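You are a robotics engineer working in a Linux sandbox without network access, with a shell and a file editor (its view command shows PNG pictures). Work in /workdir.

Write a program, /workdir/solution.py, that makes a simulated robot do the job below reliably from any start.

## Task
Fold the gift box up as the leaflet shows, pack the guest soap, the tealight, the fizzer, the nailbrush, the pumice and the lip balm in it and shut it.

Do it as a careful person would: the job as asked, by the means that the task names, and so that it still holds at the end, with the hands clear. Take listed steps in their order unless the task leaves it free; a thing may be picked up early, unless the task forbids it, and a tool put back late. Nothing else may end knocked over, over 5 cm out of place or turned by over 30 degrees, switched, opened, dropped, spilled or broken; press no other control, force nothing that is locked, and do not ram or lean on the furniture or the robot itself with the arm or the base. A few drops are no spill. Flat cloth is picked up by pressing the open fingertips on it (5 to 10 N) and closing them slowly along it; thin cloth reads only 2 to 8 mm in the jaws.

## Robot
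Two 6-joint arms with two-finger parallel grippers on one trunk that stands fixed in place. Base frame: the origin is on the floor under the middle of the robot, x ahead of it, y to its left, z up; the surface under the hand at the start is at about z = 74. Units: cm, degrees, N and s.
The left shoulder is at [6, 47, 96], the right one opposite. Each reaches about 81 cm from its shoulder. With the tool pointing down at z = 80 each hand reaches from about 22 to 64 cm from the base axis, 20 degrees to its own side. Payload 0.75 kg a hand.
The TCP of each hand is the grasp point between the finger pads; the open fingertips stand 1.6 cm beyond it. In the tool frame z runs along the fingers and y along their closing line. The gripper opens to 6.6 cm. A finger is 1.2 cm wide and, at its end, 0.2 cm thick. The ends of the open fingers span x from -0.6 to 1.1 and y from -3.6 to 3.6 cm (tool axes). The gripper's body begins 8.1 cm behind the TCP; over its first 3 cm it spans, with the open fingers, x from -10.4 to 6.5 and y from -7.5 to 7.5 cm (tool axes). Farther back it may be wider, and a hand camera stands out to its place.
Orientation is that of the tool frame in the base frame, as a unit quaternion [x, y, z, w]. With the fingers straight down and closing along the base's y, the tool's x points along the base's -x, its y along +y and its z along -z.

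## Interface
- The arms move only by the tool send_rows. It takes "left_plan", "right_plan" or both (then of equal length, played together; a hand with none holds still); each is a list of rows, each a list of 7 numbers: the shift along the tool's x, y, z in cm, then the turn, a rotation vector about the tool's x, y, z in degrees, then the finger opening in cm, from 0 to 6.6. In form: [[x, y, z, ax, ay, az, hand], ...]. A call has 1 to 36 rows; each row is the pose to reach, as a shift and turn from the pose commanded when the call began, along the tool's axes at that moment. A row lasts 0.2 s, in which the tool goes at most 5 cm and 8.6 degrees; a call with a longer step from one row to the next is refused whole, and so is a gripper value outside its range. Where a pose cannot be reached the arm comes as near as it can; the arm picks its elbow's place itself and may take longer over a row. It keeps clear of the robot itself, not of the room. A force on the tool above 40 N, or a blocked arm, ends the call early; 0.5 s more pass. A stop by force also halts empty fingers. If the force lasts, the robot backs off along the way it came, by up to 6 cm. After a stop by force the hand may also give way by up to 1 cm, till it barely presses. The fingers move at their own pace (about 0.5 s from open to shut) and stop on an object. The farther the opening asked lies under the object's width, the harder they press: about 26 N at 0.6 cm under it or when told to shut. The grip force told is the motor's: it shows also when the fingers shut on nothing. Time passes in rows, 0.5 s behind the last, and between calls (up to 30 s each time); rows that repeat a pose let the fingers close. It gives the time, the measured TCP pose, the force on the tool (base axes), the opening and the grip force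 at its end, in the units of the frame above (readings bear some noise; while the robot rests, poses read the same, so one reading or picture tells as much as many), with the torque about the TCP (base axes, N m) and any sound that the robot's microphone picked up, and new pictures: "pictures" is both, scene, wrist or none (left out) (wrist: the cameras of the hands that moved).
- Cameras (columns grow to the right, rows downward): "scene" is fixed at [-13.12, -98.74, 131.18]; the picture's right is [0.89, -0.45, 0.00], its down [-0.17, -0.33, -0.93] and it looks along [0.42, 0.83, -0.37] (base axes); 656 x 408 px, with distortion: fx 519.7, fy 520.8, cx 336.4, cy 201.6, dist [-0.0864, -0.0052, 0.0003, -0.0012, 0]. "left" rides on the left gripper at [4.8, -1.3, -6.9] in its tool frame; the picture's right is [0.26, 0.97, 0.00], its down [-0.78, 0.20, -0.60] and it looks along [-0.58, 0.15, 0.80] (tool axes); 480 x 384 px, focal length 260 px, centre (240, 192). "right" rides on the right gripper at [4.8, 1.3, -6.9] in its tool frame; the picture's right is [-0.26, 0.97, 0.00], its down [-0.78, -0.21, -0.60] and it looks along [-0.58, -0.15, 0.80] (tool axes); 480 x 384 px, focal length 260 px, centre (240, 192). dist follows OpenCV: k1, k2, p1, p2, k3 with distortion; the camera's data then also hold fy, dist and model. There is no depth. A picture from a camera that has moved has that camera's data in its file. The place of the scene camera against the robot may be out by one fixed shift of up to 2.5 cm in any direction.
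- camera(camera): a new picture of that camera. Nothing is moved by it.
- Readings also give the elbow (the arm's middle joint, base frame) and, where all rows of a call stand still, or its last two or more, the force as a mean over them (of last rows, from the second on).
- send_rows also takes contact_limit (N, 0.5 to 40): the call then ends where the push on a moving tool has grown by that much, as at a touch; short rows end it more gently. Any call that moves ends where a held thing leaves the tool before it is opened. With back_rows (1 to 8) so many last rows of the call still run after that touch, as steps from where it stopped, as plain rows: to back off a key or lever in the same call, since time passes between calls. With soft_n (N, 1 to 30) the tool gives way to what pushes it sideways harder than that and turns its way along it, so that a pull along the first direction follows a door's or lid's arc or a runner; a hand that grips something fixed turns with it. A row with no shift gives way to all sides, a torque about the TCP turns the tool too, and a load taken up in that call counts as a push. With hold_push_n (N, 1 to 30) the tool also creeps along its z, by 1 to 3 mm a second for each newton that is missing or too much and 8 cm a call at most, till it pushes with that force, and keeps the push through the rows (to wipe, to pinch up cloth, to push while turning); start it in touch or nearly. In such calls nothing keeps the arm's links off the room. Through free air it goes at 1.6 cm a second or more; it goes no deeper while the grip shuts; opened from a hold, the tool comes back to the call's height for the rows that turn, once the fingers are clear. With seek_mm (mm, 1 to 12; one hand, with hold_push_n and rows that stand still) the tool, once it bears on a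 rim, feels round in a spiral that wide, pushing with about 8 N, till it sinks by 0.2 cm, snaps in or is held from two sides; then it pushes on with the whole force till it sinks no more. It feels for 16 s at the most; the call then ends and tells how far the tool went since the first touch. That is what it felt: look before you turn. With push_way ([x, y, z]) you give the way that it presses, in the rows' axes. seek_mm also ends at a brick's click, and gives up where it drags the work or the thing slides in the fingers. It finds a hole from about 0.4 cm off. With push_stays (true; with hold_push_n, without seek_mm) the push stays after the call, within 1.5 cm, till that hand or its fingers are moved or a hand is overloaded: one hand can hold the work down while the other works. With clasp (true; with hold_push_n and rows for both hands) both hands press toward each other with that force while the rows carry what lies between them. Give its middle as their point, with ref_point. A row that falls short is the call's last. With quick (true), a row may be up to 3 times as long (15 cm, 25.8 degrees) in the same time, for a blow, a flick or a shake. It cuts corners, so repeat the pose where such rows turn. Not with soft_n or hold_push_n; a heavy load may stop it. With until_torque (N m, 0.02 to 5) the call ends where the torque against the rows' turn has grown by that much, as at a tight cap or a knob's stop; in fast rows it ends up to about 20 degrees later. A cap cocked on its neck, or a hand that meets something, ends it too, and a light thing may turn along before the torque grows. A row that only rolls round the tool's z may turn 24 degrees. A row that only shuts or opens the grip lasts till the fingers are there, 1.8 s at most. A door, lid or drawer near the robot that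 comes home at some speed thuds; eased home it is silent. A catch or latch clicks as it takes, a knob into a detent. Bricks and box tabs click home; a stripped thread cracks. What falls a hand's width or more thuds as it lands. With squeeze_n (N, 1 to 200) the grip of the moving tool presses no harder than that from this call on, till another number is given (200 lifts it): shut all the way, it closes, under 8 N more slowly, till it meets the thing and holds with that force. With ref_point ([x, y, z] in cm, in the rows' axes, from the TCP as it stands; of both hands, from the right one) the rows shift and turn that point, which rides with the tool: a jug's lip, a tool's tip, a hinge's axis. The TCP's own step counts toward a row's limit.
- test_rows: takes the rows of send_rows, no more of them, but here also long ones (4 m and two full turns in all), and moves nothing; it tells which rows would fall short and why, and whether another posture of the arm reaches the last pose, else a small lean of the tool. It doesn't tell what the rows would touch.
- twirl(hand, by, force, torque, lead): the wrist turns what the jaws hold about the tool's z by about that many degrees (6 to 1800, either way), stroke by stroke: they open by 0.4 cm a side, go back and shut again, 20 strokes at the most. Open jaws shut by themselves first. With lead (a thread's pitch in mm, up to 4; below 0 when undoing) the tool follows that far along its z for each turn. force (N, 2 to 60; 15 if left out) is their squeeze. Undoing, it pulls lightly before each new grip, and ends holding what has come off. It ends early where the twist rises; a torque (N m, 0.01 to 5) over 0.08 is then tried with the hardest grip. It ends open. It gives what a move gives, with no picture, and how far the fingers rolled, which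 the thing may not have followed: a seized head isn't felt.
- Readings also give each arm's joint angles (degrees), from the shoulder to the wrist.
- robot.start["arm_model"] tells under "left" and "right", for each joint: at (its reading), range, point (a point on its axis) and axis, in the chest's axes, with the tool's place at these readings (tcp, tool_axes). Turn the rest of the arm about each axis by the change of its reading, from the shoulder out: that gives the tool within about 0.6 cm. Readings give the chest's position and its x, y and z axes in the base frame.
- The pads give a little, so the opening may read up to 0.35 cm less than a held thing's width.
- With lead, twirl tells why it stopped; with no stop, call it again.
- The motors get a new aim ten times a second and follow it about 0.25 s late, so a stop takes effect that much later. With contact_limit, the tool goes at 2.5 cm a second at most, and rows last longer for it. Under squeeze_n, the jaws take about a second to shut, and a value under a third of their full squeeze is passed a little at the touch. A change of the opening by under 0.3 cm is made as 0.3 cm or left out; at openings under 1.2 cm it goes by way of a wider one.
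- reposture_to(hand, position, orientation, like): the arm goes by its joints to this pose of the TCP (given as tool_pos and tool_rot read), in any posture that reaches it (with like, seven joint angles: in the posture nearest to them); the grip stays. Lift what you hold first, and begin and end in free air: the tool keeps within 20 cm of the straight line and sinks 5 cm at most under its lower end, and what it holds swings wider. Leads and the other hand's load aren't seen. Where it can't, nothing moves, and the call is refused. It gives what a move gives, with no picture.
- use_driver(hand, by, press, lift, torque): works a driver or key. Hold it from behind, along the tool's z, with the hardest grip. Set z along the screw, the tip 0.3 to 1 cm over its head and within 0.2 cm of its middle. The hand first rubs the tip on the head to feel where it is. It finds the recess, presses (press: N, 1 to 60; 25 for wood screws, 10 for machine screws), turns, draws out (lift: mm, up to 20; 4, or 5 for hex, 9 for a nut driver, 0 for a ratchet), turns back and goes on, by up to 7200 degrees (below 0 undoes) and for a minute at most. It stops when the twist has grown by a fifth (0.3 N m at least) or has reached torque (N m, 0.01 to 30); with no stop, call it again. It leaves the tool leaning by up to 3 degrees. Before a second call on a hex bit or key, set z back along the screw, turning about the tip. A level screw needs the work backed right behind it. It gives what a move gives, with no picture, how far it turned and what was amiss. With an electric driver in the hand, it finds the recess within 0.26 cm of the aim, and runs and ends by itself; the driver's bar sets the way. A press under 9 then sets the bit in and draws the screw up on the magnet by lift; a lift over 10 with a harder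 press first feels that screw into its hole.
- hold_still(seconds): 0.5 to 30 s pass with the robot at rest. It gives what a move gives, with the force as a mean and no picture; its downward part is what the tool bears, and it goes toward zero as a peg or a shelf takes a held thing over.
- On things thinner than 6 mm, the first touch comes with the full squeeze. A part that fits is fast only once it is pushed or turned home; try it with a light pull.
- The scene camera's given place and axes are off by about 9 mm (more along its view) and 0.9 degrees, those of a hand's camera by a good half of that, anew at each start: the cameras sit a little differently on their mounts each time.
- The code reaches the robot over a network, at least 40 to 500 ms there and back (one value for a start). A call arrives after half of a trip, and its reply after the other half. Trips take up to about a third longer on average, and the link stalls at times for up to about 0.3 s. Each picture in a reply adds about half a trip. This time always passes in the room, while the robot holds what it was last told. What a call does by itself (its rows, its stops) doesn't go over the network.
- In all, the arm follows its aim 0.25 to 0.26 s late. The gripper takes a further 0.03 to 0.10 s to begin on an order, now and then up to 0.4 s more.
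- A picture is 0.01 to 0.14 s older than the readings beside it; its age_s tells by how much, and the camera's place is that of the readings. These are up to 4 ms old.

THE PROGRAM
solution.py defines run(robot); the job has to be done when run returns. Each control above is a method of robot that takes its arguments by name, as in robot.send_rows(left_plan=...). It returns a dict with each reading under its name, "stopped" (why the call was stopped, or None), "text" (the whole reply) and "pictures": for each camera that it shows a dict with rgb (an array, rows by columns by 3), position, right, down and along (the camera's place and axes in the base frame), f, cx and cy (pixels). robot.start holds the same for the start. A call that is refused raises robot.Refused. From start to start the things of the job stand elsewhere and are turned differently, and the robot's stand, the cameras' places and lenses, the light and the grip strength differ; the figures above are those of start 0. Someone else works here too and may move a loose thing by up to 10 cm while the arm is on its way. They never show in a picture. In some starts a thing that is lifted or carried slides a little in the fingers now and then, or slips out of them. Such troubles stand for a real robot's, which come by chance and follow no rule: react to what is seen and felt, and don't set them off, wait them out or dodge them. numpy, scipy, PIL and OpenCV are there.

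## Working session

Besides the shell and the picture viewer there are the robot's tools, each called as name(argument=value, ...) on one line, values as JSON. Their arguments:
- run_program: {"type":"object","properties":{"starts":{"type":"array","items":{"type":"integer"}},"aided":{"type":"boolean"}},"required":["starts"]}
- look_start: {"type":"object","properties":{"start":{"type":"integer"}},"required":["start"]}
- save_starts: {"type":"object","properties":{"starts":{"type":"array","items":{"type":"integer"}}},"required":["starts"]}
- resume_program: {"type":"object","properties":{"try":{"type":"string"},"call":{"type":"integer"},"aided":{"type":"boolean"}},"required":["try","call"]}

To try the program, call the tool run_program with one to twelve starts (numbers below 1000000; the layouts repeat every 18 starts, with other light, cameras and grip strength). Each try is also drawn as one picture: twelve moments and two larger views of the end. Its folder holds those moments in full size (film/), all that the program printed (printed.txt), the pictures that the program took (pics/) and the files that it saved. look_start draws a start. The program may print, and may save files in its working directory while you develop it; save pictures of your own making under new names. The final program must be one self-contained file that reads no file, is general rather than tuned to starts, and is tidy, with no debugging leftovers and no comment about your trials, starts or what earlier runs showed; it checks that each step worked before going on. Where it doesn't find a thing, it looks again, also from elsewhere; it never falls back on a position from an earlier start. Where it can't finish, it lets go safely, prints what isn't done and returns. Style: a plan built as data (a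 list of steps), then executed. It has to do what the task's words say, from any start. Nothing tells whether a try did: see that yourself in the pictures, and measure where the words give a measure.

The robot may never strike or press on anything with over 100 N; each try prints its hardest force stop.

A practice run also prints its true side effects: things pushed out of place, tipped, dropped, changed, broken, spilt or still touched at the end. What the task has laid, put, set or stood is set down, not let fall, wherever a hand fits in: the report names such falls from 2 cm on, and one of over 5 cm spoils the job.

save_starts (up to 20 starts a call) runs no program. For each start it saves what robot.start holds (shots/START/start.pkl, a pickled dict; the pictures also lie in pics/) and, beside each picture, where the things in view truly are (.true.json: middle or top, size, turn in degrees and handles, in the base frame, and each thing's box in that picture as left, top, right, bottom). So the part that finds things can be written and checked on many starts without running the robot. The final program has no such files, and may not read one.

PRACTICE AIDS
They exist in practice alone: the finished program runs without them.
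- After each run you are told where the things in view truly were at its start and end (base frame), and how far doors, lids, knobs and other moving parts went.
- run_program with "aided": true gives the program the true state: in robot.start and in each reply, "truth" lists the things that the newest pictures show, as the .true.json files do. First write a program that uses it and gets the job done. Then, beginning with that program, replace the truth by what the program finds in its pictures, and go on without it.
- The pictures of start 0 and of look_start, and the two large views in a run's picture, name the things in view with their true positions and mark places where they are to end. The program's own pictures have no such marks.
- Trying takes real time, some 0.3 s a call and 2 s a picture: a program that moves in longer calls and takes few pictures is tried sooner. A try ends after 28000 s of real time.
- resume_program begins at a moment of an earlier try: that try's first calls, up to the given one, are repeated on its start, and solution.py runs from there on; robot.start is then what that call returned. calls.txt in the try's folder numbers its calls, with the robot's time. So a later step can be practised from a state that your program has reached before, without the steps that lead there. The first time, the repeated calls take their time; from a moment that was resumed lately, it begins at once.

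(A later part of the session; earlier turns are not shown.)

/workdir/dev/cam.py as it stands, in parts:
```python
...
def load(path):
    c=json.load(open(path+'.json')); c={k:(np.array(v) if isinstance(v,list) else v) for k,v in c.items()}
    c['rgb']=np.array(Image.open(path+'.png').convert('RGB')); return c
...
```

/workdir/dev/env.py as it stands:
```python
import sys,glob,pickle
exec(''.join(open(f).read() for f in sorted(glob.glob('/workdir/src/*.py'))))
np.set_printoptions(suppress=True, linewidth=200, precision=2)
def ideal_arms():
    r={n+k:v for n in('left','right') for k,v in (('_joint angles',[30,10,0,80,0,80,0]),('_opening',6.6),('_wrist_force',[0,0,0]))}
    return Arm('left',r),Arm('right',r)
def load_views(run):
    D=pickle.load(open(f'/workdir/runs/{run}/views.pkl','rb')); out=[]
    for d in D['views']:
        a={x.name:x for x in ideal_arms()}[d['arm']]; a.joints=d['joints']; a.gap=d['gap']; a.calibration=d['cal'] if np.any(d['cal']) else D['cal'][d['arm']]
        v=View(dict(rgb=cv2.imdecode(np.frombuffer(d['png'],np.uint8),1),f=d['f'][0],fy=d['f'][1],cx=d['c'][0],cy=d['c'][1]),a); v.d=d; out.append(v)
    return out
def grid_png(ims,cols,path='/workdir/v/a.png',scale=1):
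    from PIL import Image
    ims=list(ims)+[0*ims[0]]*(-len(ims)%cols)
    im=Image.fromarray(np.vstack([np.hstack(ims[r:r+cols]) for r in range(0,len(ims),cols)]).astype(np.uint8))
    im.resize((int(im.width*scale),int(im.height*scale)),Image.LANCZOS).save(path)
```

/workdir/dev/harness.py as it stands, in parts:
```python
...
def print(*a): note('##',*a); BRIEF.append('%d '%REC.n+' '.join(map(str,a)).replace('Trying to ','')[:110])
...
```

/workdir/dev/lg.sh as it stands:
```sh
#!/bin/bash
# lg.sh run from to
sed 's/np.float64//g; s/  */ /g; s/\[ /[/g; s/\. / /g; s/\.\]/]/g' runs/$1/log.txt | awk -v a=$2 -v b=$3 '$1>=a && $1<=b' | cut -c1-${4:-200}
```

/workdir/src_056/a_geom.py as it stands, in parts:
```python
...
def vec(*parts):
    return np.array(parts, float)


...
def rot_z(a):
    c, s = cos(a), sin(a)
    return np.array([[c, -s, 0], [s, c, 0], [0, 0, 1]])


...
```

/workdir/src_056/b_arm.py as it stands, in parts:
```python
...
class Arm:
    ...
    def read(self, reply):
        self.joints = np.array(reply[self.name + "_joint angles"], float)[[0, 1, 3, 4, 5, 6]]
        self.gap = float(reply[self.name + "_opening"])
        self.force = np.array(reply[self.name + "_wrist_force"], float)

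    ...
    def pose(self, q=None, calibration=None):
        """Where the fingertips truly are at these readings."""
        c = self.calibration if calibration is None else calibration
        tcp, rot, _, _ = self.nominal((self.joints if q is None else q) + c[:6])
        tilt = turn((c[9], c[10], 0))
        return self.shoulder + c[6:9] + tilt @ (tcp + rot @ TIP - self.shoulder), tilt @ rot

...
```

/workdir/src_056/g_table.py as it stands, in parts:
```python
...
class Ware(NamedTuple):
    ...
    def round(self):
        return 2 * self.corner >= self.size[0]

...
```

```bash
cd /workdir && f(){ echo "--- $1"; dev/lg.sh 056_start$1 $2 $3 150 | grep -v " miss\|glance\|prepared\|!!" | sed 's/ spy//; s/^\([0-9]*\) [0-9]*/\1/'; }; f 20 497 514;  f 28 363 380; f 23 454 467; f 24 401 418; f 30 467 478; f 31 438 451; f 32 434 451
```

```text
--- 20
497 BW=76 LBE=89 lid=39 box [37.2 -7.3 -179.6] l [0.2 -7 5.6] F[3 -8 24] r [0.3 6.6 10.1] F[6 5 5]
498 BW=91 LBE=100 lid=53 LF=66 box [37.9 -6.9 -177.6] l [0.1 -7 5.6] F[0 -7 24] r [0.6 3.4 8 ] F[17 23 20]
499 FW=89 LBE=93 lid=54 LF=60 box [38 -5.7 -177.6] l [0.5 -9 8.7] F[-8 10 -5] r [0.7 3.6 8 ] F[3 4 5]
500 lid=51 LF=93 RBE=93 box [38.1 -5.5 -177.6] l [0.4 -6.1 8.8] F[8 -14 1] r [0.7 3.7 8.2] F[3 7 8]
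501 lid=53 LF=101 box [38.1 -5.5 -177.6] l [0.3 -5.9 8.2] F[7 -12 1] r [0.7 3.6 8.1] F[5 11 14]
502 lid=52 LF=118 RBE=92 box [37.9 -5.2 -176.6] l [0.4 -4.7 8.1] F[6 -14 1] r [0.6 3.6 8.2] F[2 8 11]
503 BW=90 LF=133 RBE=90 box [37.6 -4.9 -176.6] l [0.5 -3.7 8.3] F[7 -17 3] r [0.6 3.7 8.2] F[3 7 10]
504 BW=89 lid=53 LF=134 box [37.7 -4.9 -176.6] l [0.5 -3.4 8.4] F[9 -23 5] r [0.6 3.9 8.2] F[1 11 10]
505 BW=87 lid=57 LF=132 RBE=89 box [37.8 -4.9 -176.6] l [0.4 -3.6 7.9] F[-2 -12 7] r [0.6 3.9 8 ] F[5 16 17]
506 BW=83 lid=67 LF=126 box [37.9 -4.9 -177.6] l [0.5 -4.1 6.7] F[-0 -16 6] r [0.6 4 7.6] F[7 20 19]
507 BW=84 LBE=89 lid=69 LF=124 box [38.1 -5 -177.6] l [0.4 -4.4 6.2] F[-1 -18 7] r [0.6 3.8 7.5] F[7 18 22]
508 lid=71 LF=121 box [38.2 -5.1 -178.6] l [0.4 -4.6 5.7] F[-0 -20 6] r [0.6 3.7 7.3] F[7 19 23]
509 box [38.3 -5.1 -179.6] l [0.4 -4.7 5.5] F[-4 -17 -1] r [0.5 3.7 7.3] F[12 23 27]
510 BW=90 LLW=95 lid=85 LF=94 box [37.1 -4.8 -179.6] l [-0.2 -8.1 8.8] F[-8 9 -5] r [0.7 2.9 5.9] F[-2 0 5]
511 BW=89 lid=94 LF=86 box [37.1 -4.8 -179.6] l [-0.2 -8.1 8.7] F[-8 8 -5] r [0.3 3.4 5.3] F[4 0 7]
512 lid=93 LF=87 box [37.1 -4.8 -179.6] l [-0.2 -8.1 8.8] F[-7 8 -4] r [0.2 3.3 5.3] F[4 -0 26]
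513 BW=88 lid=94 LF=86 box [37.1 -4.8 -179.6] l [-0.2 -8.2 8.9] F[-7 8 -5] r [-0.1 3.5 11.2] F[-0 0 -6]
514 box [37.1 -4.8 -179.6] l [-4.6 -36.3 34.2] F[2 1 -6] r [-0.2 3.4 11.3] F[-0 0 -6]
--- 28
363 BW=87 lid=17 box [36.8 -7.5 -180.2] l [-0.2 -7.3 5.5] F[5 -6 22] r [0.1 6.8 10.2] F[7 7 2]
364 BW=91 FW=90 LBE=104 lid=54 LF=64 box [37 -7.3 -179.2] l [-0.3 -7.3 5.5] F[4 -8 23] r [0 3.4 8.1] F[12 21 17]
365 FW=89 LBE=99 lid=55 LF=59 RBE=99 box [37.1 -5.9 -177.2] l [-0.1 -9.2 8.8] F[-8 9 -6] r [0.3 3.5 8 ] F[3 5 5]
366 lid=51 LF=91 RBE=98 box [37.1 -5.8 -178.2] l [-0.2 -6.3 9.2] F[7 -12 1] r [0.2 3.6 8.2] F[3 6 9]
367 lid=52 LF=102 box [37.1 -5.6 -178.2] l [-0.2 -5.8 8.6] F[7 -13 2] r [0.1 3.7 8.2] F[2 8 13]
368 lid=51 LF=117 box [36.9 -5.3 -176.2] l [-0.2 -4.7 8.4] F[6 -13 1] r [0.3 3.7 8.1] F[5 9 10]
369 LF=134 RBE=95 box [36.4 -5 -174.2] l [-0.3 -3.5 8.4] F[7 -13 2] r [0.1 3.7 8.2] F[4 7 9]
370 BW=90 LF=135 box [36.5 -5 -174.2] l [-0.2 -3.2 8.6] F[9 -23 5] r [0.2 3.8 8.3] F[3 12 11]
371 BW=86 LBE=91 lid=59 LF=131 RBE=89 box [36.5 -5 -174.2] l [-0.2 -3.5 7.7] F[-0 -12 6] r [0.1 3.9 8 ] F[9 17 18]
372 BW=83 LBE=90 lid=66 LF=126 box [36.6 -5 -174.2] l [-0.3 -4 6.8] F[-0 -13 7] r [0.2 3.9 7.7] F[10 18 20]
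373 BW=84 LBE=89 lid=70 LF=124 box [36.7 -5 -174.2] l [-0.2 -4.2 6.3] F[-0 -19 9] r [0.2 3.9 7.5] F[9 20 23]
374 BW=85 LLW=90 lid=75 LF=120 RLW=88 box [36.9 -5.1 -175.2] l [-0.2 -4.4 5.6] F[-1 -19 7] r [0.2 3.9 7.3] F[7 19 24]
375 box [36.9 -5.1 -175.2] l [-0.2 -4.5 5.5] F[-5 -15 1] r [0.2 3.9 7.2] F[10 22 27]
376 BW=91 lid=84 LF=95 box [36.9 -5.1 -175.2] l [-0.7 -8.5 8.7] F[-9 9 -6] r [1.2 2.5 6 ] F[-2 1 6]
377 BW=88 lid=95 LF=84 box [36.9 -5.1 -175.2] l [-0.7 -8.6 8.7] F[-9 8 -5] r [0.4 3.3 5.4] F[3 2 9]
378 box [36.9 -5.1 -175.2] l [-0.6 -8.6 8.7] F[-8 7 -5] r [0.2 3.1 5.3] F[5 1 25]
379 box [36.9 -5.1 -175.2] l [-0.6 -8.6 8.7] F[-6 6 -5] r [0.3 3.2 11.1] F[-4 -2 -5]
380 box [36.9 -5.1 -175.2] l [-8.1 -36 34.7] F[-1 0 -3] r [0.2 3.1 11.3] F[-5 -3 -4]
--- 23
454 BW=91 lid=20 box [37.1 7.3 180 ] l [0.1 -7.3 5.7] F[1 -4 28] r [0.6 6 9.8] F[7 9 3]
455 lid=56 LF=72 box [37.8 7.8 -177 ] l [0 -7.3 5.6] F[7 -10 31] r [0.4 3.5 8 ] F[13 27 17]
456 FW=89 lid=57 LF=69 box [37.4 9 -176 ] l [0.3 -9 8.8] F[-7 7 -5] r [0.6 3.6 7.9] F[3 5 6]
457 lid=54 LF=103 box [37.6 9.2 -177 ] l [0.2 -5.9 9.2] F[8 -7 2] r [0.6 3.8 8.1] F[3 7 7]
458 lid=56 LF=112 box [37.5 9.3 -176 ] l [0.1 -5.4 8.7] F[6 -9 1] r [0.7 3.7 8 ] F[5 11 10]
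459 LF=126 box [37.2 9.5 -175 ] l [0 -4.5 8.5] F[5 -7 2] r [0.6 3.7 8 ] F[1 8 9]
460 BW=90 lid=57 LF=128 box [37.2 9.5 -175 ] l [0.1 -4.3 8.4] F[7 -15 5] r [0.6 3.7 8 ] F[0 9 8]
461 BW=88 lid=59 box [37.3 9.5 -176 ] l [0 -4.2 8.3] F[5 -21 6] r [0.6 3.8 8 ] F[-1 10 9]
462 BW=86 lid=63 LF=127 box [37.3 9.5 -176 ] l [-0 -4.3 7.9] F[-4 -15 7] r [0.5 3.9 7.8] F[3 17 14]
463 BW=84 lid=70 LF=122 box [37.3 9.5 -176 ] l [-0.1 -4.6 6.9] F[-3 -19 8] r [0.5 4 7.4] F[9 21 15]
464 BW=85 lid=73 LF=119 RLW=88 box [37.4 9.5 -176 ] l [-0 -4.8 6.3] F[-4 -22 7] r [0.6 4 7.2] F[10 24 20]
465 lid=75 LF=116 box [37.5 9.4 -177 ] l [-0 -5.1 5.6] F[-5 -24 6] r [0.5 3.8 7.1] F[11 27 23]
466 LF=113 box [37.7 9.2 -175 ] l [0 -5.4 5.5] F[3 -2 2] r [0.7 3.5 7.1] F[-0 0 0]
466 ## Trying to shut the lid: stopped in row 3 (right hand): the force on the tool passed its limit at 40 N (the readings are from after the sto
467 LLW=91 lid=74 LF=75 box [37.7 9.2 -175 ] l [-2 -8.4 10.1] F[1 0 -6] r [0.7 3.5 7.3] F[-1 -0 1]
--- 24
401 BW=90 lid=30 box [40.4 -0.7 -179.3] l [0.3 -7.4 5.3] F[2 -7 23] r [0.5 5.2 9.1] F[6 6 4]
402 BW=91 lid=60 box [40.4 -0.7 -179.3] l [0.3 -7.4 5.3] F[2 -6 25] r [-0 2.9 7.9] F[10 14 9]
403 FW=90 lid=59 LF=63 box [40.6 -0.4 -179.3] l [0.1 -10 8.7] F[-9 7 -5] r [0.1 2.9 7.9] F[6 6 4]
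404 BW=90 lid=62 LF=82 box [40.6 -0.4 -179.3] l [-0.2 -6.7 9.7] F[9 -9 4] r [0.2 2.8 7.9] F[3 6 4]
405 lid=70 LF=84 box [40.6 -0.4 -179.3] l [-0.2 -6.4 9.1] F[8 -10 2] r [0.4 2.5 7.4] F[1 5 6]
406 BW=85 lid=76 LF=83 box [40.6 -0.4 -179.3] l [-0.2 -6.1 8.7] F[8 -12 3] r [0.5 2.4 7.4] F[6 9 5]
407 BW=86 LLW=90 lid=78 LF=82 box [40.6 -0.4 -179.3] l [0 -5.6 8.5] F[8 -14 2] r [0.7 2.4 7.4] F[4 8 4]
408 lid=81 LF=66 box [40.6 -0.4 -179.3] l [1.4 -3.5 8.8] F[7 -8 2] r [1.6 1.5 7.5] F[4 4 4]
409 BW=88 lid=82 LF=63 box [40.6 -0.4 -179.3] l [1.1 -4.1 8 ] F[0 1 3] r [1.9 1.2 6.9] F[5 5 4]
410 BW=90 lid=83 LF=54 box [40.6 -0.4 -179.3] l [0.7 -4.8 6.8] F[-0 1 3] r [1.9 1.1 6.5] F[5 4 6]
411 BW=91 lid=84 LF=45 box [40.6 -0.4 -179.3] l [0.7 -4.9 6.3] F[0 0 5] r [1.9 1 6.3] F[5 7 7]
412 BW=89 lid=87 LF=34 box [40.6 -0.4 -179.3] l [0.6 -4.9 6.1] F[1 -1 8] r [1.9 0.9 6.1] F[3 4 8]
413 FW=89 lid=88 LF=28 box [40.6 -0.4 -179.3] l [0.6 -4.8 6.1] F[1 0 6] r [1.7 0.8 6 ] F[5 6 10]
414 FW=90 LF=27 box [40.6 -0.4 -179.3] l [0 -10.1 8.8] F[-9 6 -6] r [1.6 0.7 6.1] F[4 4 10]
415 FW=89 LF=19 box [40.6 -0.4 -179.3] l [-0 -10.2 8.7] F[-8 6 -5] r [-0.3 1.7 5.9] F[5 4 12]
416 FW=90 lid=89 LF=9 RLW=89 box [40.6 -0.4 -179.3] l [-0 -10.2 8.8] F[-8 5 -4] r [-0.6 1.7 5.8] F[0 -0 24]
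417 BW=82 lid=63 LF=31 box [40.6 -0.4 -179.3] l [0 -10.2 8.8] F[-5 3 -4] r [-0.1 1.8 11.1] F[-4 -1 -4]
418 lid=62 box [40.6 -0.4 -179.3] l [-1 -30.4 34.4] F[-0 1 -4] r [-0.1 1.8 11.1] F[-3 -1 -5]
--- 30
467 LBE=103 lid=58 LF=65 RBE=103 box [37.3 -7.5 -1.4] l [-0.2 3.1 8 ] F[-12 24 16] r [0.1 -7.3 5.4] F[-1 -7 25]
468 FW=89 LBE=93 lid=60 LF=60 RBE=92 box [37.4 -8.2 -1.4] l [-0.3 3.1 7.9] F[-4 7 5] r [-0.2 -9.8 8.8] F[8 4 -5]
469 BW=90 LBE=90 lid=63 LF=78 RBE=90 box [37.4 -8.2 -1.4] l [-0.5 3 7.9] F[-3 6 5] r [-0.2 -6.6 9.9] F[-8 -6 3]
470 lid=69 LF=87 box [37.3 -8.2 -1.4] l [-0.5 2.9 7.5] F[-2 7 7] r [-0.1 -6.3 9.3] F[-10 -10 3]
471 BW=85 LBE=89 lid=76 LF=85 box [37.3 -8.1 -1.4] l [-0.8 2.7 7.3] F[0 6 4] r [-0 -6.1 8.7] F[-7 -10 3]
472 lid=78 LF=83 box [37.3 -8.1 -1.4] l [-1.1 2.5 7.4] F[-2 8 3] r [-0.3 -5.3 8.4] F[-8 -12 2]
473 BW=86 lid=79 LF=81 box [37.3 -8.1 -1.4] l [-1.2 2.4 7.6] F[-2 9 3] r [-0.3 -4.8 8.4] F[-7 -15 3]
474 LF=80 box [37.1 -6.5 0.6] l [-0.9 0.6 7.7] F[-6 17 12] r [-0.2 -6.2 8.4] F[1 -10 13]
475 LF=79 box [37.1 -6.5 0.6] l [-0.8 0.4 7.6] F[-8 21 18] r [-0.3 -6.2 8.3] F[-4 -14 23]
476 LF=78 box [37.1 -6.5 0.6] l [-0.8 0.3 7.7] F[-9 23 21] r [-0.2 -6.2 8.3] F[-8 -15 31]
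477 LF=69 box [37.3 -6.4 0.6] l [-0.7 0.1 7.8] F[1 -1 0] r [-0.2 -6.7 8 ] F[-0 0 -2]
477 ## Trying to shut the lid: stopped in row 4 (right hand): the force on the tool passed its limit at 40 N (the readings are from after the sto
478 LF=68 RLW=92 box [37.3 -6.4 0.6] l [-0.9 2.8 12.8] F[6 -8 -6] r [-0.2 -6.7 8 ] F[-1 -2 -2]
--- 31
438 BW=90 LBE=90 lid=18 RBE=90 box [38.7 -5 -179.2] l [0.3 -7.1 5.5] F[4 -8 26] r [0.4 6 10 ] F[5 5 4]
439 BW=91 LBE=101 lid=53 LF=64 RBE=102 box [39.3 -4.7 -177.2] l [0.3 -7 5.5] F[3 -8 26] r [0.3 3.6 8.2] F[14 23 16]
440 FW=89 LBE=91 LF=57 RBE=92 box [39.1 -3.2 -177.2] l [0.3 -9 8.8] F[-8 8 -5] r [0.5 3.7 8.2] F[3 4 6]
441 lid=46 LF=88 RBE=91 box [39.3 -2.9 -179.2] l [0.2 -5.8 9.9] F[8 -11 2] r [0.4 4.1 8.5] F[3 7 9]
442 LBE=90 lid=48 LF=100 box [39.3 -2.9 -179.2] l [0.2 -5.3 9.1] F[7 -11 1] r [0.5 4 8.4] F[4 10 13]
443 lid=47 LF=119 RBE=90 box [39 -2.5 -177.2] l [0.3 -4.2 8.6] F[5 -10 1] r [0.5 4 8.5] F[3 7 11]
444 LF=137 box [38.5 -2.1 -175.2] l [0.3 -2.8 8.6] F[5 -11 2] r [0.5 4.1 8.5] F[1 6 7]
445 lid=45 LF=141 box [38.5 -2.1 -176.2] l [0.2 -2.5 9 ] F[9 -20 5] r [0.4 4.2 8.5] F[-0 10 10]
446 BW=86 LBE=89 lid=55 LF=135 RBE=89 box [38.6 -2.1 -176.2] l [0.2 -3 7.9] F[1 -10 7] r [0.4 4.2 8.3] F[6 16 18]
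447 BW=82 lid=64 LF=130 box [38.8 -2 -177.2] l [0.2 -3.4 6.9] F[1 -13 7] r [0.5 4.3 7.9] F[7 17 20]
448 BW=83 lid=66 RLW=88 box [39 -2.1 -177.2] l [0.2 -3.7 6.4] F[4 -20 9] r [0.4 4.2 7.9] F[8 17 22]
449 BW=84 lid=69 LF=127 box [39.2 -2.2 -178.2] l [0.1 -4.1 5.9] F[0 -18 8] r [0.5 4.1 7.6] F[9 21 25]
450 lid=68 LF=124 box [39.3 -2.2 -179.2] l [0.2 -4.1 5.7] F[-0 1 0] r [0.3 4.1 7.7] F[1 1 -1]
450 ## Trying to shut the lid: stopped in row 4 (right hand): the force on the tool passed its limit at 40 N (the readings are from after the sto
451 BW=87 lid=62 LF=74 box [39.5 -2.2 -177.2] l [-0.6 -7.8 10.3] F[-7 8 -4] r [0.7 4 7.9] F[-2 1 1]
--- 32
434 BW=89 FW=44 LFE=105 lid=18 RFE=106 WT=56 box [39.8 2.6 176.7] l [0.1 -6.1 5.7] F[-1 -3 25] r [0.4 6.4 9.9] F[5 8 5]
435 BW=91 FW=45 IW=71 LFE=112 lid=50 LF=70 RFE=113 WT=54 box [40.7 3.3 -180.3] l [-0 -6 5.7] F[5 -11 25] r [0.5 3.9 8.2] F[14 28 17]
436 IW=64 lid=51 LF=68 RFE=89 box [40.6 4.4 -179.3] l [0.3 -8.9 8.6] F[-10 6 -5] r [0.7 4 8.1] F[4 6 7]
437 LS=90 lid=48 LF=94 box [40.7 4.5 179.7] l [0.3 -5.7 9.5] F[10 -9 1] r [0.7 4.1 8.2] F[3 8 8]
438 LF=104 box [40.7 4.6 179.7] l [0.3 -5.2 9 ] F[6 -8 3] r [0.7 4.1 8.2] F[5 12 13]
439 lid=47 LF=122 box [40.3 5.1 -178.3] l [0.3 -3.9 8.9] F[4 -7 2] r [0.7 4.2 8.3] F[0 6 8]
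440 LF=137 box [40 5.3 -177.3] l [0.3 -2.8 8.8] F[7 -10 2] r [0.7 4.1 8.3] F[-1 6 6]
441 LFE=87 LF=143 box [39.9 5.4 -177.3] l [0.3 -2.4 8.9] F[10 -14 4] r [0.6 4.3 8.3] F[-1 8 6]
442 BW=89 lid=53 LF=139 box [40 5.4 -177.3] l [0.3 -2.9 7.8] F[-1 -6 6] r [0.7 4.1 8.1] F[5 12 13]
443 BW=87 LS=88 lid=61 LF=133 box [40.2 5.4 -178.3] l [0.2 -3.5 6.7] F[-1 -6 6] r [0.7 4 7.7] F[7 14 13]
444 BW=85 lid=66 LF=130 box [40.2 5.4 -178.3] l [0.1 -3.9 5.9] F[-2 -9 4] r [0.6 4 7.5] F[7 16 18]
445 BW=84 lid=69 LF=128 box [40.3 5.5 -179.3] l [0.1 -4 5.3] F[1 -12 4] r [0.6 4.1 7.4] F[6 18 19]
446 BW=85 LF=127 box [40.4 5.5 -179.3] l [0.2 -4 5.3] F[3 -16 3] r [0.7 4.1 7.4] F[10 21 22]
447 BW=91 FW=40 IW=62 LS=89 lid=89 LF=84 WT=53 box [40.4 5.5 -179.3] l [-0.1 -7.8 8.8] F[-10 6 -6] r [2.4 3.1 5.8] F[-1 -1 5]
448 FW=41 LFE=86 LS=90 lid=92 LF=82 RFE=87 box [40.4 5.5 -179.3] l [-0.1 -7.9 8.7] F[-9 5 -5] r [1.1 3.8 5.6] F[4 3 11]
449 BW=88 lid=95 LF=78 box [40.4 5.5 -179.3] l [-0 -7.9 8.7] F[-8 5 -4] r [0.5 3.6 5.5] F[6 5 25]
450 BW=85 IW=56 LS=89 lid=74 LF=84 RS=89 WT=49 box [40.4 5.5 -179.3] l [0 -7.9 8.8] F[-7 3 -4] r [0.7 4 11.1] F[1 1 -6]
451 box [40.4 5.5 -179.3] l [-0.3 -25.2 34.6] F[0 0 -6] r [0.6 3.9 11.3] F[0 1 -5]
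```

```bash
cd /workdir && cat > dev/cb.py <<'E'
# cb.py run a b : calls in the box frame (box place from the last logged view)
exec(open('/workdir/dev/env.py').read())
run=sys.argv[1]; L=pickle.load(open(f'/workdir/runs/{run}/log.pkl','rb')); a,b=int(sys.argv[2]),int(sys.argv[3])
V=[v for v in pickle.load(open(f'/workdir/runs/{run}/views.pkl','rb'))['views'] if 'post' in v and v['n']<=a]
p=V[-1]['post'][0]; R=rot_z(p[2]); O=vec(*p[:2],74); print('box',p.round(1))
arms={x.name:x for x in ideal_arms()}
f=lambda v,n=1:' '.join(('%.'+str(n)+'f')%x for x in v)
for e in L:
    if a<=e['n']<=b:
        r=e['reply']; s='%d'%e['n']
        for n,arm in arms.items():
            if (n+'_plan' in e['kw'] or e['kw'].get('hand')==n) and (len(sys.argv)<5 or n[0] in sys.argv[4]):
                arm.read(r); arm.calibration=e['arms'][n]['cal']; tip,rot=arm.pose()
                s+=' |%s %s aim %s g%.1f/%.1f F %s'%(n[0],f((tip-O)@R),f((arm.pose(e['arms'][n]['aim'])[0]-O)@R),arm.gap,e['kw'].get(n+'_plan',[[0]*7])[-1][6],f(arm.force@R,0))
        print(s,'click'*r.get('text','').count('click'),(r.get('stopped') or '')[:40])
E
for r in 18 20 21 23 24 25 26 27 28 30 31 32; do echo "$r: $(grep 'prepared' runs/056_start$r/log.txt | awk -v a=$(grep '== step 4' runs/056_start$r/log.txt | cut -d' ' -f1) -v b=$(grep '== step 5' runs/056_start$r/log.txt | cut -d' ' -f1) '$1>a && (b=="" || $1<b)' | sed -n 2p | sed 's/  */ /g; s/\. / /g') $(grep -a click runs/056_start$r/log.txt | cut -d' ' -f1 | tr '\n' ' ')"; done; python dev/cb.py 056_start21 141 160
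```

```text
18: 136 393 prepared left q [ 19 25 118 66 42 -25.] hold [ 46 57 75 43 35 -119.] 154 
20: 239 590 prepared left q [ 22 26 116 65 40 -27.] hold [ 41 48 91 63 34 -133.] 258 
21: 136 356 prepared left q [ 23 24 120 70 38 -34.] hold [ 43 48 91 61 31 -57.] 
23: 147 408 prepared left q [ 25 25 119 66 36 -37.] hold [ 44 49 89 54 31 -53.] 194 
24: 121 354 prepared left q [ 20 29 111 68 42 -37.] hold [ 44 49 90 62 29 125.] 139 
25: 166 431 prepared left q [ 27 24 119 74 30 -28.] hold [ 39 52 83 55 37 -130.] 
26: 167 426 prepared left q [ 23 28 113 57 44 -23.] hold [44 51 86 55 32 47.] 185 
27: 129 395 prepared right q [ 16 24 120 62 44 -33.] hold [ 47 52 82 52 33 -126.] 
28: 139 364 prepared left q [ 21 25 118 80 36 -36.] hold [ 40 51 84 52 42 -144.] 157 
30: 124 351 prepared right q [ 20 25 118 73 38 -31.] hold [ 43 49 90 57 31 -54.] 141 
31: 144 342 prepared left q [36 39 80 14 71 30.] hold [ 54 47 85 -12 34 140.] 184 
32: 168 464 prepared left q [ 23 24 119 72 35 -36.] hold [ 44 48 91 56 29 -58.] 
box [ 40.2   0.4 180.4]
141 |l 0.4 -5.9 3.3 aim 0.4 -6.1 3.1 g5.1/5.0 F 8 -9 6 |r -0.4 3.0 0.8 aim 1.4 4.2 -2.8 g0.0/0.0 F 4 5 27  
142 |l 0.4 -5.6 3.0 aim 1.2 -4.8 2.8 g4.2/4.1 F 7 -14 6 |r -0.5 2.9 0.8 aim 2.0 3.6 -2.7 g0.0/0.0 F 4 9 28  
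143 |l 0.4 -5.6 2.5 aim 1.2 -4.7 2.2 g4.1/4.0 F 10 -18 11  
144 |l 0.2 -5.8 2.0 aim 1.1 -4.8 1.3 g3.7/3.6 F 1 -5 14  
145 |l 0.1 -6.1 0.5 aim 1.1 -5.4 -0.4 g3.1/3.3 F 1 -2 2 |r -0.5 2.9 0.9 aim 1.9 3.7 -2.7 g0.0/0.0 F -1 -1 2  stopped in row 4 (left hand): the held t
146 |l 0.1 -6.0 0.5 aim 1.1 -5.4 -0.4 g3.4/3.3 F -0 -6 15 |r -0.5 3.0 0.8 aim 1.9 3.7 -2.7 g0.0/0.0 F -3 4 25  
147 |l -0.0 -6.4 0.5 aim 0.8 -5.5 0.3 g2.9/2.5 F -10 9 -2  
148 |l 0.1 -6.4 0.5 aim 0.7 -5.7 0.6 g2.7/1.8 F -11 11 -5  
149 |l 0.0 -6.4 0.6 aim 0.7 -6.0 0.6 g2.6/1.2 F -10 12 -8  
150 |l 0.1 -6.6 0.5 aim -0.0 -7.1 0.4 g2.6/0.0 F -11 17 -7 |r -0.5 2.8 0.9 aim 1.4 4.2 -2.8 g0.0/0.0 F 4 4 23  
151 |l 0.8 -7.2 0.7 aim -0.0 -7.1 2.2 g2.2/1.6 F -8 14 -17  
152 |l 0.8 -7.2 0.7 aim -0.0 -7.1 2.2 g2.2/0.0 F -9 14 -16  
153 |l 0.9 -7.2 0.5 aim 0.4 -7.6 0.9 g2.2/0.0 F -2 5 0  
154 |l 0.8 -7.2 0.6 aim 0.7 -8.0 0.1 g2.2/0.0 F -2 6 8  
155 |l 0.8 -7.3 0.6 aim 1.0 -8.3 -0.7 g2.2/0.0 F -0 3 14  
156 |l 0.8 -6.9 1.1 aim -0.0 -7.1 1.6 g3.0/2.4 F 1 4 -4  
157 |l 1.2 -7.4 1.6 aim 0.0 -6.9 7.1 g2.8/0.0 F 0 0 0  stopped in row 5 (left hand): the force 
158 |l 1.6 -7.7 6.8 aim 1.4 -7.2 8.6 g4.1/3.8 F -5 4 -16  
159 |r 0.7 2.6 8.5 aim 0.6 2.6 9.0 g0.0/0.0 F -8 -8 -7  
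160 |l 1.4 -7.2 8.5 aim 1.4 -7.2 8.6 g4.1/0.0 F -0 -0 -5  
```

```bash
cd /workdir && python dev/cb.py 056_start18 138 157 l;  python dev/cb.py 056_start25 174 186 l; python dev/cb.py 056_start27 138 152 r; python dev/cb.py 056_start32 176 191 l; for r in 23 31 32; do dev/lg.sh 056_start$r 0 999 | awk '/== step 4/{f=1} /== step 5/{f=0} f' | grep -v " miss" | tail -n +7| cut -c1-170; done
```

```text
box [ 43.4   2.9 190.3]
138 |l 0.6 -7.5 6.5 aim 1.2 -6.7 6.9 g4.5/4.4 F 7 -12 4  
139 |l 0.6 -6.6 5.5 aim 1.0 -6.1 5.5 g5.1/5.1 F 6 -10 6  
140 |l 0.6 -6.1 4.3 aim 0.7 -6.0 4.1 g5.4/5.4 F 8 -10 6  
141 |l 0.3 -5.8 3.7 aim 0.3 -6.1 3.1 g5.1/5.0 F 8 -9 8  
142 |l 0.3 -5.6 3.1 aim 1.1 -5.0 2.8 g4.0/4.1 F 7 -13 6  
143 |l 0.3 -5.5 2.8 aim 1.1 -4.9 2.2 g4.0/4.0 F 9 -18 10  
144 |l 0.2 -5.7 2.0 aim 1.0 -5.0 1.3 g3.6/3.6 F -2 3 1  stopped in row 3 (left hand): the held t
145 |l 0.2 -5.7 1.8 aim 1.0 -5.0 1.3 g3.7/3.6 F -3 -5 12  
146 |l 0.3 -5.9 0.6 aim 1.0 -5.6 -0.4 g3.3/3.3 F 1 -1 1  stopped in row 4 (left hand): the held t
147 |l 0.2 -5.9 0.6 aim 1.0 -5.6 -0.4 g3.3/3.3 F 11 -20 17  
148 |l 0.3 -6.2 0.6 aim 0.8 -5.7 0.3 g2.7/2.5 F -7 7 2  
149 |l 0.3 -6.5 0.6 aim 0.7 -5.9 0.6 g2.1/1.8 F -8 8 -0  
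150 |l 0.3 -6.9 0.5 aim 0.7 -6.2 0.6 g1.4/1.2 F -4 4 -1  
151 |l 0.2 -7.1 0.6 aim -0.0 -7.1 0.4 g0.8/0.0 F -6 11 1  
152 |l 0.1 -7.3 1.9 aim -0.0 -7.1 2.2 g1.6/1.6 F -3 6 -6  
153 |l 0.1 -7.1 2.0 aim -0.0 -7.1 2.2 g0.9/0.0 F 1 1 -2  
154 |l 0.0 -7.1 1.8 aim 0.3 -7.6 1.0 g0.9/0.0 F 2 0 12 clickclick 
155 |l -0.1 -6.9 1.8 aim -0.0 -7.1 1.6 g2.4/2.4 F -5 7 -4  
156 |l 0.0 -7.0 7.0 aim -0.0 -6.9 7.1 g0.0/0.0 F 8 -12 2  
157 |l 0.2 -7.1 5.3 aim 0.5 -7.7 3.0 g0.0/0.0 F 4 -7 25  
box [ 43.9  -1.6 190. ]
174 |l -0.0 -5.9 1.5 aim 1.1 -5.1 1.2 g3.6/3.6 F -5 10 0  stopped in row 3 (left hand): the held t
175 |l 0.0 -5.8 1.6 aim 1.1 -5.1 1.2 g3.7/3.6 F 6 -19 7  
176 |l 0.2 -6.1 0.5 aim 1.0 -5.7 -0.5 g3.3/3.3 F 6 -12 1  stopped in row 5 (left hand): the held t
177 |l 0.2 -6.2 0.5 aim 1.0 -5.7 -0.5 g3.0/3.3 F -1 -4 19  
178 |l 0.2 -6.2 0.5 aim 0.8 -5.7 0.3 g3.1/2.5 F -7 10 2  
179 |l 0.2 -6.5 0.4 aim 0.8 -5.9 0.6 g2.6/1.8 F -8 11 -2  
180 |l 0.2 -6.6 0.4 aim 0.8 -6.2 0.6 g2.2/1.2 F -10 14 -1  
181 |l 0.1 -6.7 0.5 aim 0.0 -7.1 0.4 g2.2/0.0 F -8 17 -4  
182 |l 0.5 -7.3 0.6 aim 0.0 -7.1 2.2 g2.2/1.6 F -8 15 -12  
183 |l 0.6 -7.3 0.6 aim 0.0 -7.1 2.2 g2.2/0.0 F -8 16 -12  
184 |l 0.6 -7.3 0.5 aim 0.3 -7.7 0.8 g2.2/0.0 F 7 -8 3  
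185 |l 0.6 -7.3 0.5 aim 0.5 -8.1 -0.1 g2.2/0.0 F -4 9 9  
186 |l 0.6 -7.3 0.5 aim 0.8 -8.5 -1.0 g2.2/0.0 F -2 6 16  
box [39.8 -5.3 -0.2]
138 |r -0.2 -6.2 1.1 aim -0.9 -4.8 1.3 g3.5/3.6 F -1 0 1  stopped in row 3 (right hand): the held 
139 |r -0.2 -5.8 1.1 aim -0.9 -4.8 1.3 g3.7/3.6 F -7 -15 4  
140 |r -0.2 -6.1 0.5 aim -1.0 -5.4 -0.3 g3.1/3.3 F 2 3 1  stopped in row 4 (right hand): the held 
141 |r -0.2 -6.1 0.5 aim -1.0 -5.4 -0.3 g3.0/3.3 F -12 -17 20  
142 |r -0.2 -6.3 0.4 aim -0.7 -5.5 0.3 g2.7/2.5 F 7 5 0  
143 |r -0.2 -6.5 0.5 aim -0.6 -5.8 0.5 g2.3/1.8 F 4 3 -2  
144 |r -0.2 -6.5 0.5 aim -0.6 -6.1 0.5 g2.2/1.2 F 9 8 -4  
145 |r -0.2 -6.6 0.5 aim 0.0 -7.1 0.4 g2.2/0.0 F 7 12 -3  
146 |r -0.7 -7.1 0.8 aim 0.0 -7.1 2.2 g2.1/1.6 F 11 17 -19  
147 |r -0.6 -7.1 0.9 aim 0.0 -7.1 2.2 g2.1/0.0 F 10 14 -18  
148 |r -0.6 -7.1 0.7 aim -0.4 -7.5 1.1 g2.2/0.0 F 3 5 -2  
149 |r -0.7 -7.1 0.5 aim -0.7 -7.8 0.4 g2.2/0.0 F 2 6 2  
150 |r -0.7 -7.1 0.5 aim -1.0 -8.1 -0.3 g2.2/0.0 F -2 1 9  
151 |r -0.5 -7.0 1.0 aim 0.0 -7.1 1.6 g2.5/2.4 F -1 2 -4  
152 |r -1.1 -7.6 2.1 aim -0.0 -6.8 7.1 g2.2/0.0 F 3 3 -0  stopped in row 6 (right hand): the held 
box [ 40.3   0.5 180.3]
176 |l 0.0 -6.0 1.9 aim 1.1 -4.8 1.3 g3.5/3.6 F -1 -0 -0  stopped in row 3 (left hand): the held t
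177 |l -0.1 -6.0 1.5 aim 1.1 -4.8 1.3 g3.5/3.6 F 7 -16 10  
178 |l 0.0 -6.1 0.7 aim 1.1 -5.4 -0.4 g3.4/3.3 F 7 -12 18  
179 |l 0.0 -6.3 0.7 aim 0.8 -5.5 0.3 g2.7/2.5 F -5 3 4  
180 |l -0.0 -6.6 0.7 aim 0.7 -5.7 0.6 g2.2/1.8 F -2 0 2  
181 |l -0.1 -7.0 0.7 aim 0.7 -6.0 0.6 g1.5/1.2 F -7 5 1  
182 |l -0.0 -7.2 0.7 aim -0.0 -7.1 0.4 g0.8/0.0 F -5 7 -0  
183 |l 0.2 -7.4 1.8 aim -0.0 -7.1 2.2 g1.6/1.6 F -1 2 -6  
184 |l 0.2 -7.3 1.8 aim -0.0 -7.1 2.2 g1.0/0.0 F -7 9 -1  
185 |l 0.2 -7.3 1.6 aim 0.4 -7.6 0.9 g1.0/0.0 F 7 -8 12  
186 |l 0.2 -7.3 1.3 aim 0.7 -8.0 0.1 g1.0/0.0 F -2 3 14  
187 |l 0.3 -7.3 0.7 aim 1.0 -8.3 -0.7 g1.0/0.0 F -1 2 13  
188 |l -0.0 -7.2 1.4 aim -0.0 -7.1 1.6 g2.4/2.4 F -0 -0 -5  
189 |l 0.1 -6.9 7.0 aim -0.0 -6.9 7.1 g0.0/0.0 F 8 -10 1  
190 |l 0.2 -6.9 9.8 aim 0.0 -6.8 10.1 g0.0/0.0 F 2 -1 -6  
191 |l 0.1 -6.8 10.1 aim 0.0 -6.8 10.1 g0.0/0.0 F 2 -1 -5  
147 408 glance l #48 [(0.8)] err [0.4 -0 0.5] | 
147 408 prepared left q [25 25 119 66 36 -37] hold [44 49 89 54 31 -53]
148 412 !! stopped in row 17 (right hand): the force on the tool passed its limit at 40 N (the readin []
148 412 ## Trying to roll the front wall over and lock it: stopped in row 17 (right hand): the force on the tool passed its limit at 40 N (the readings are from after the
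155 429 glance l* #49 [(0.86)] FW=50~90 WT=56~90 IW=14~90 err [-0.1 0 -0.4] | BAD FW 50/0 WT 56/-0 IW 14/-0
156 432 glance l* #50 [(0.91)] FW=-1~2 WT=-0~4 IW=0~4 err [-0 0.2 -0.4] | 
158 439 glance r #51 [(0.94)] WT=-0~4 IW=0~4 err [-0.2 -0 -0.9] | 
161 447 glance l #52 [(0.78)] WT=-1~3 IW=-1~4 err [0.3 0.1 -0.3] | 
161 447 prepared left q [39 37 85 5 65 30] hold [51 48 85 3 32 107]
166 467 glance l* #53 [(0.77)] FW=2~4 RS=88~2 err [-0.2 0.1 -0.3] | 
172 490 glance l* #54 [(0.73)] FW=9~4 err [-0.1 -0.1 -0.2] | FW=4 BAD FW 9/4
175 496 glance r #55 [(0.81)] err [-0.4 -0 -0.4] | WT=-1
178 505 glance l #56 [(0.74)] err [0.3 -0.2 -0.2] | IW=-1
178 505 prepared left q [22 31 107 49 54 -23] hold [45 52 85 52 32 52]
186 526 !! stopped in row 3 (left hand): the held thing left the tool; the commanded pose is now the []
194 542 !! ['heard: click, click']
201 558 glance l* #57 [(0.75)] FW=60~4 WT=90~4 IW=20~4 err [0.1 -0.3 0.2] | FW=89 IW=86 LFE=90 LS=90 RFE=90 RS=90 WT=94 BAD FW 60/89 IW 20/86
201 558 ## Trying to roll the front wall over and lock it: the front wall is not locked.
206 571 glance l* #58 [(0.83)] FW=62~4 err [0.1 -0.3 0.1] | BAD FW 62/89 IW 20/86
206 571 shift [41.1 1 180.1] -> [40 7.5 190 ]
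207 580 glance l #59 [(0.92)] err [-0 -0 0.1] | BAD FW 62/89 IW 20/86
214 595 glance l* #60 [(0.65)] FW=65~3 err [0.2 -0.4 0.4] | BAD FW 65/89 IW 20/86
216 602 glance r #61 [(0.53)] err [0.1 -1.3 1 ] | BAD FW 66/89 IW 19/86
219 613 glance l #62 [(0.74)] err [0.5 0 0.5] | BAD FW 66/89 IW 20/86
219 613 prepared left q [20 16 137 82 33 127] hold [51 58 73 43 33 -134]
223 626 ## Trying to roll the front wall over and lock it: the left arm can't reach [39.3 13.5 78.1].
227 641 glance l* #63 [(0.98)] FW=93~2 WT=90~4 IW=89~4 err [0 0.4 0.6] | 
139 329 glance l* #42 [(0.89)] err [0 0.1 0.4] | FW=1 WT=-1
141 334 glance r #43 [(0.95)] err [0.3 0.1 0 ] | 
144 342 glance l #44 [(0.79)] err [0.1 0.2 0.4] | 
144 342 prepared left q [36 39 80 14 71 30] hold [54 47 85 -12 34 140]
148 357 glance l #45 [(0.78)] FW=-2~2 err [0.2 0.2 0.4] | IW=-1
153 374 glance l* #46 [(0.8)] FW=5~2 err [-0.1 0.1 0.3] | FW=5 LS=90
155 379 shift [40.4 0.8 180.1] -> [40 -5 170]
156 390 glance r #47 [(0.88)] err [0.1 0.2 0.6] | IW=-0 WT=-0
163 402 glance r* #48 [(0.91)] err [0 0 0.4] | RS=90
164 405 glance r #49 [(0.94)] err [0.1 0 0.7] | 
167 413 glance l #50 [(0.78)] err [-0.1 -0.1 0.1] | 
167 413 prepared left q [29 29 111 75 31 -38] hold [39 45 98 67 32 -60]
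175 431 !! stopped in row 3 (left hand): the held thing left the tool; the commanded pose is now the []
184 446 !! ['heard: click, click']
190 458 glance l* #51 [(0.8)] FW=88~2 WT=90~4 IW=89~4 err [-0 0.1 -0.2] | FW=89 IW=85 LFE=90 RFE=90 WT=94 BAD LFE 84/90
165 455 glance r #51 [(0.88)] err [-0 0.1 -0 ] | FW=7
168 464 glance l #52 [(0.72)] err [0.1 -0.1 -0.4] | WT=-0
168 464 prepared left q [23 24 119 72 35 -36] hold [44 48 91 56 29 -58]
176 485 !! stopped in row 3 (left hand): the held thing left the tool; the commanded pose is now the []
192 515 glance l* #53 [(0.7)] FW=88~3 WT=90~4 IW=89~4 err [0.1 0.1 0.5] | FW=90 IW=108 LS=90 WT=70 BAD WT 90/70 IW 89/108
```

```bash
cd /workdir && cat > dev/t32.py <<'E'
exec(open('/workdir/dev/env.py').read())
for run in sorted(glob.glob('/workdir/runs/05[56]_start*')):
    L=pickle.load(open(run+'/log.pkl','rb'))
    for i,e in enumerate(L):
        if e['kw'].get('squeeze_n')==10 and e['kw'].get('left_plan',e['kw'].get('right_plan')) and e['n']<330:
            n='left' if 'left_plan' in e['kw'] and abs(e['kw']['left_plan'][-1][6]-0.01)<1e-3 else 'right'
            if e['reply'][n+'_opening']>2.6: continue
            print(run[-11:],e['n'],' '.join('%.1f/%.1f:%.0f'%(x['reply'][n+'_opening'],x['kw'][n+'_plan'][-1][6],x['reply'][n+'_finger_force'])+'c'*x['reply']['text'].count('click') for x in L[i-6:i+5] if n+'_plan' in x['kw']))
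E
python dev/t32.py; grep -h -o "gift box \(wall top\|inner wall\) turns[^;]*" runs/056_start2[157]/*.txt | head
```

```text
/055_start1 190 3.3/3.3:3 2.7/2.5:10 2.0/1.8:14 1.4/1.2:13 0.8/0.0:24 1.6/1.6:0 0.8/0.0:14 0.8/0.0:14 0.9/0.0:15 0.9/0.0:15cc 2.4/2.4:0
/055_start4 159 3.0/2.5:6 2.6/2.5:3 2.0/1.8:13 1.4/1.2:9 0.8/0.0:22 1.7/1.6:0 0.9/0.0:11cc 0.9/0.0:11 0.9/0.0:11 0.9/0.0:11 2.4/2.4:0
056_start18 153 3.3/3.3:1 2.7/2.5:9 2.1/1.8:22 1.4/1.2:13 0.8/0.0:28 1.6/1.6:1 0.9/0.0:9 0.9/0.0:9cc 2.4/2.4:0 0.0/0.0:25 0.0/0.0:25
056_start20 255 3.4/3.3:4 2.7/2.5:11 2.0/1.8:10 1.4/1.2:14 0.8/0.0:25 1.6/1.6:0 0.8/0.0:21 0.8/0.0:21 0.8/0.0:21 0.8/0.0:22cc 2.4/2.4:0
056_start21 152 3.4/3.3:12 2.9/2.5:19 2.7/1.8:26 2.6/1.2:30 2.6/0.0:29 2.2/1.6:30 2.2/0.0:10 2.2/0.0:11 2.2/0.0:11 2.2/0.0:11 3.0/2.4:31
056_start23 194 3.4/3.3:8 2.7/2.5:10 2.3/1.8:27 1.8/1.2:26 0.8/0.0:29 1.6/1.6:0 0.9/0.0:12cc 0.9/0.0:12 2.4/2.4:0 0.0/0.0:26 0.0/0.0:27
056_start24 137 3.3/3.3:5 2.7/2.5:9 2.1/1.8:14 1.4/1.2:13 0.8/0.0:25 1.6/1.6:0 0.9/0.0:11 0.9/0.0:11 0.9/0.0:12cc 2.4/2.4:0 0.0/0.0:24
056_start24 170 3.5/3.3:3 2.7/2.5:4 1.9/1.8:4 1.3/1.2:4 0.9/0.0:12 1.6/1.6:0 0.9/0.0:13 0.9/0.0:13 0.9/0.0:14 0.9/0.0:14 2.4/2.4:0
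056_start25 183 3.0/3.3:23 3.1/2.5:20 2.6/1.8:26 2.2/1.2:32 2.2/0.0:31 2.2/1.6:20 2.2/0.0:11 2.2/0.0:10 2.2/0.0:10 2.2/0.0:10 2.5/2.4:8
056_start26 184 3.2/3.3:4 2.7/2.5:8 2.2/1.8:16 1.3/1.2:8 0.8/0.0:15 1.5/1.6:0 0.9/0.0:10 0.9/0.0:11cc 2.4/2.4:0 0.0/0.0:23 0.0/0.0:22
056_start26 224 3.4/3.3:0 2.7/2.5:6 1.9/1.8:3 1.3/1.2:4 0.8/0.0:27 1.6/1.6:0 0.9/0.0:8 0.9/0.0:9 0.9/0.0:9 0.9/0.0:9 2.4/2.4:0
056_start27 147 3.0/3.3:23 2.7/2.5:13 2.3/1.8:32 2.2/1.2:30 2.2/0.0:29 2.1/1.6:27 2.1/0.0:10 2.2/0.0:11 2.2/0.0:11 2.2/0.0:11 2.5/2.4:4
056_start28 155 3.4/3.3:4 2.7/2.5:10 2.2/1.8:18 1.6/1.2:19 0.8/0.0:17 1.6/1.6:0 0.9/0.0:10 0.9/0.0:11 0.9/0.0:11cc 2.4/2.4:0 0.0/0.0:26
056_start30 140 3.4/3.3:4 2.6/2.5:7 2.0/1.8:10 1.4/1.2:12 0.8/0.0:24 1.6/1.6:1 0.9/0.0:9 0.9/0.0:10cc 2.4/2.4:0 0.0/0.0:26 0.0/0.0:26
056_start30 182 3.4/3.3:1 2.7/2.5:7 1.9/1.8:4 1.3/1.2:3 0.9/0.0:13 1.6/1.6:0 0.9/0.0:14 0.9/0.0:14 0.9/0.0:14 0.9/0.0:15 2.4/2.4:0
056_start31 183 3.5/3.3:7 2.7/2.5:10 2.3/1.8:26 1.5/1.2:20 0.8/0.0:33 1.6/1.6:0 0.9/0.0:12 0.9/0.0:12cc 2.4/2.4:0 0.0/0.0:26 0.0/0.0:26
056_start32 184 3.4/3.3:4 2.7/2.5:12 2.2/1.8:24 1.5/1.2:15 0.8/0.0:20 1.6/1.6:0 1.0/0.0:9 1.0/0.0:9 1.0/0.0:9 1.0/0.0:8 2.4/2.4:0
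```

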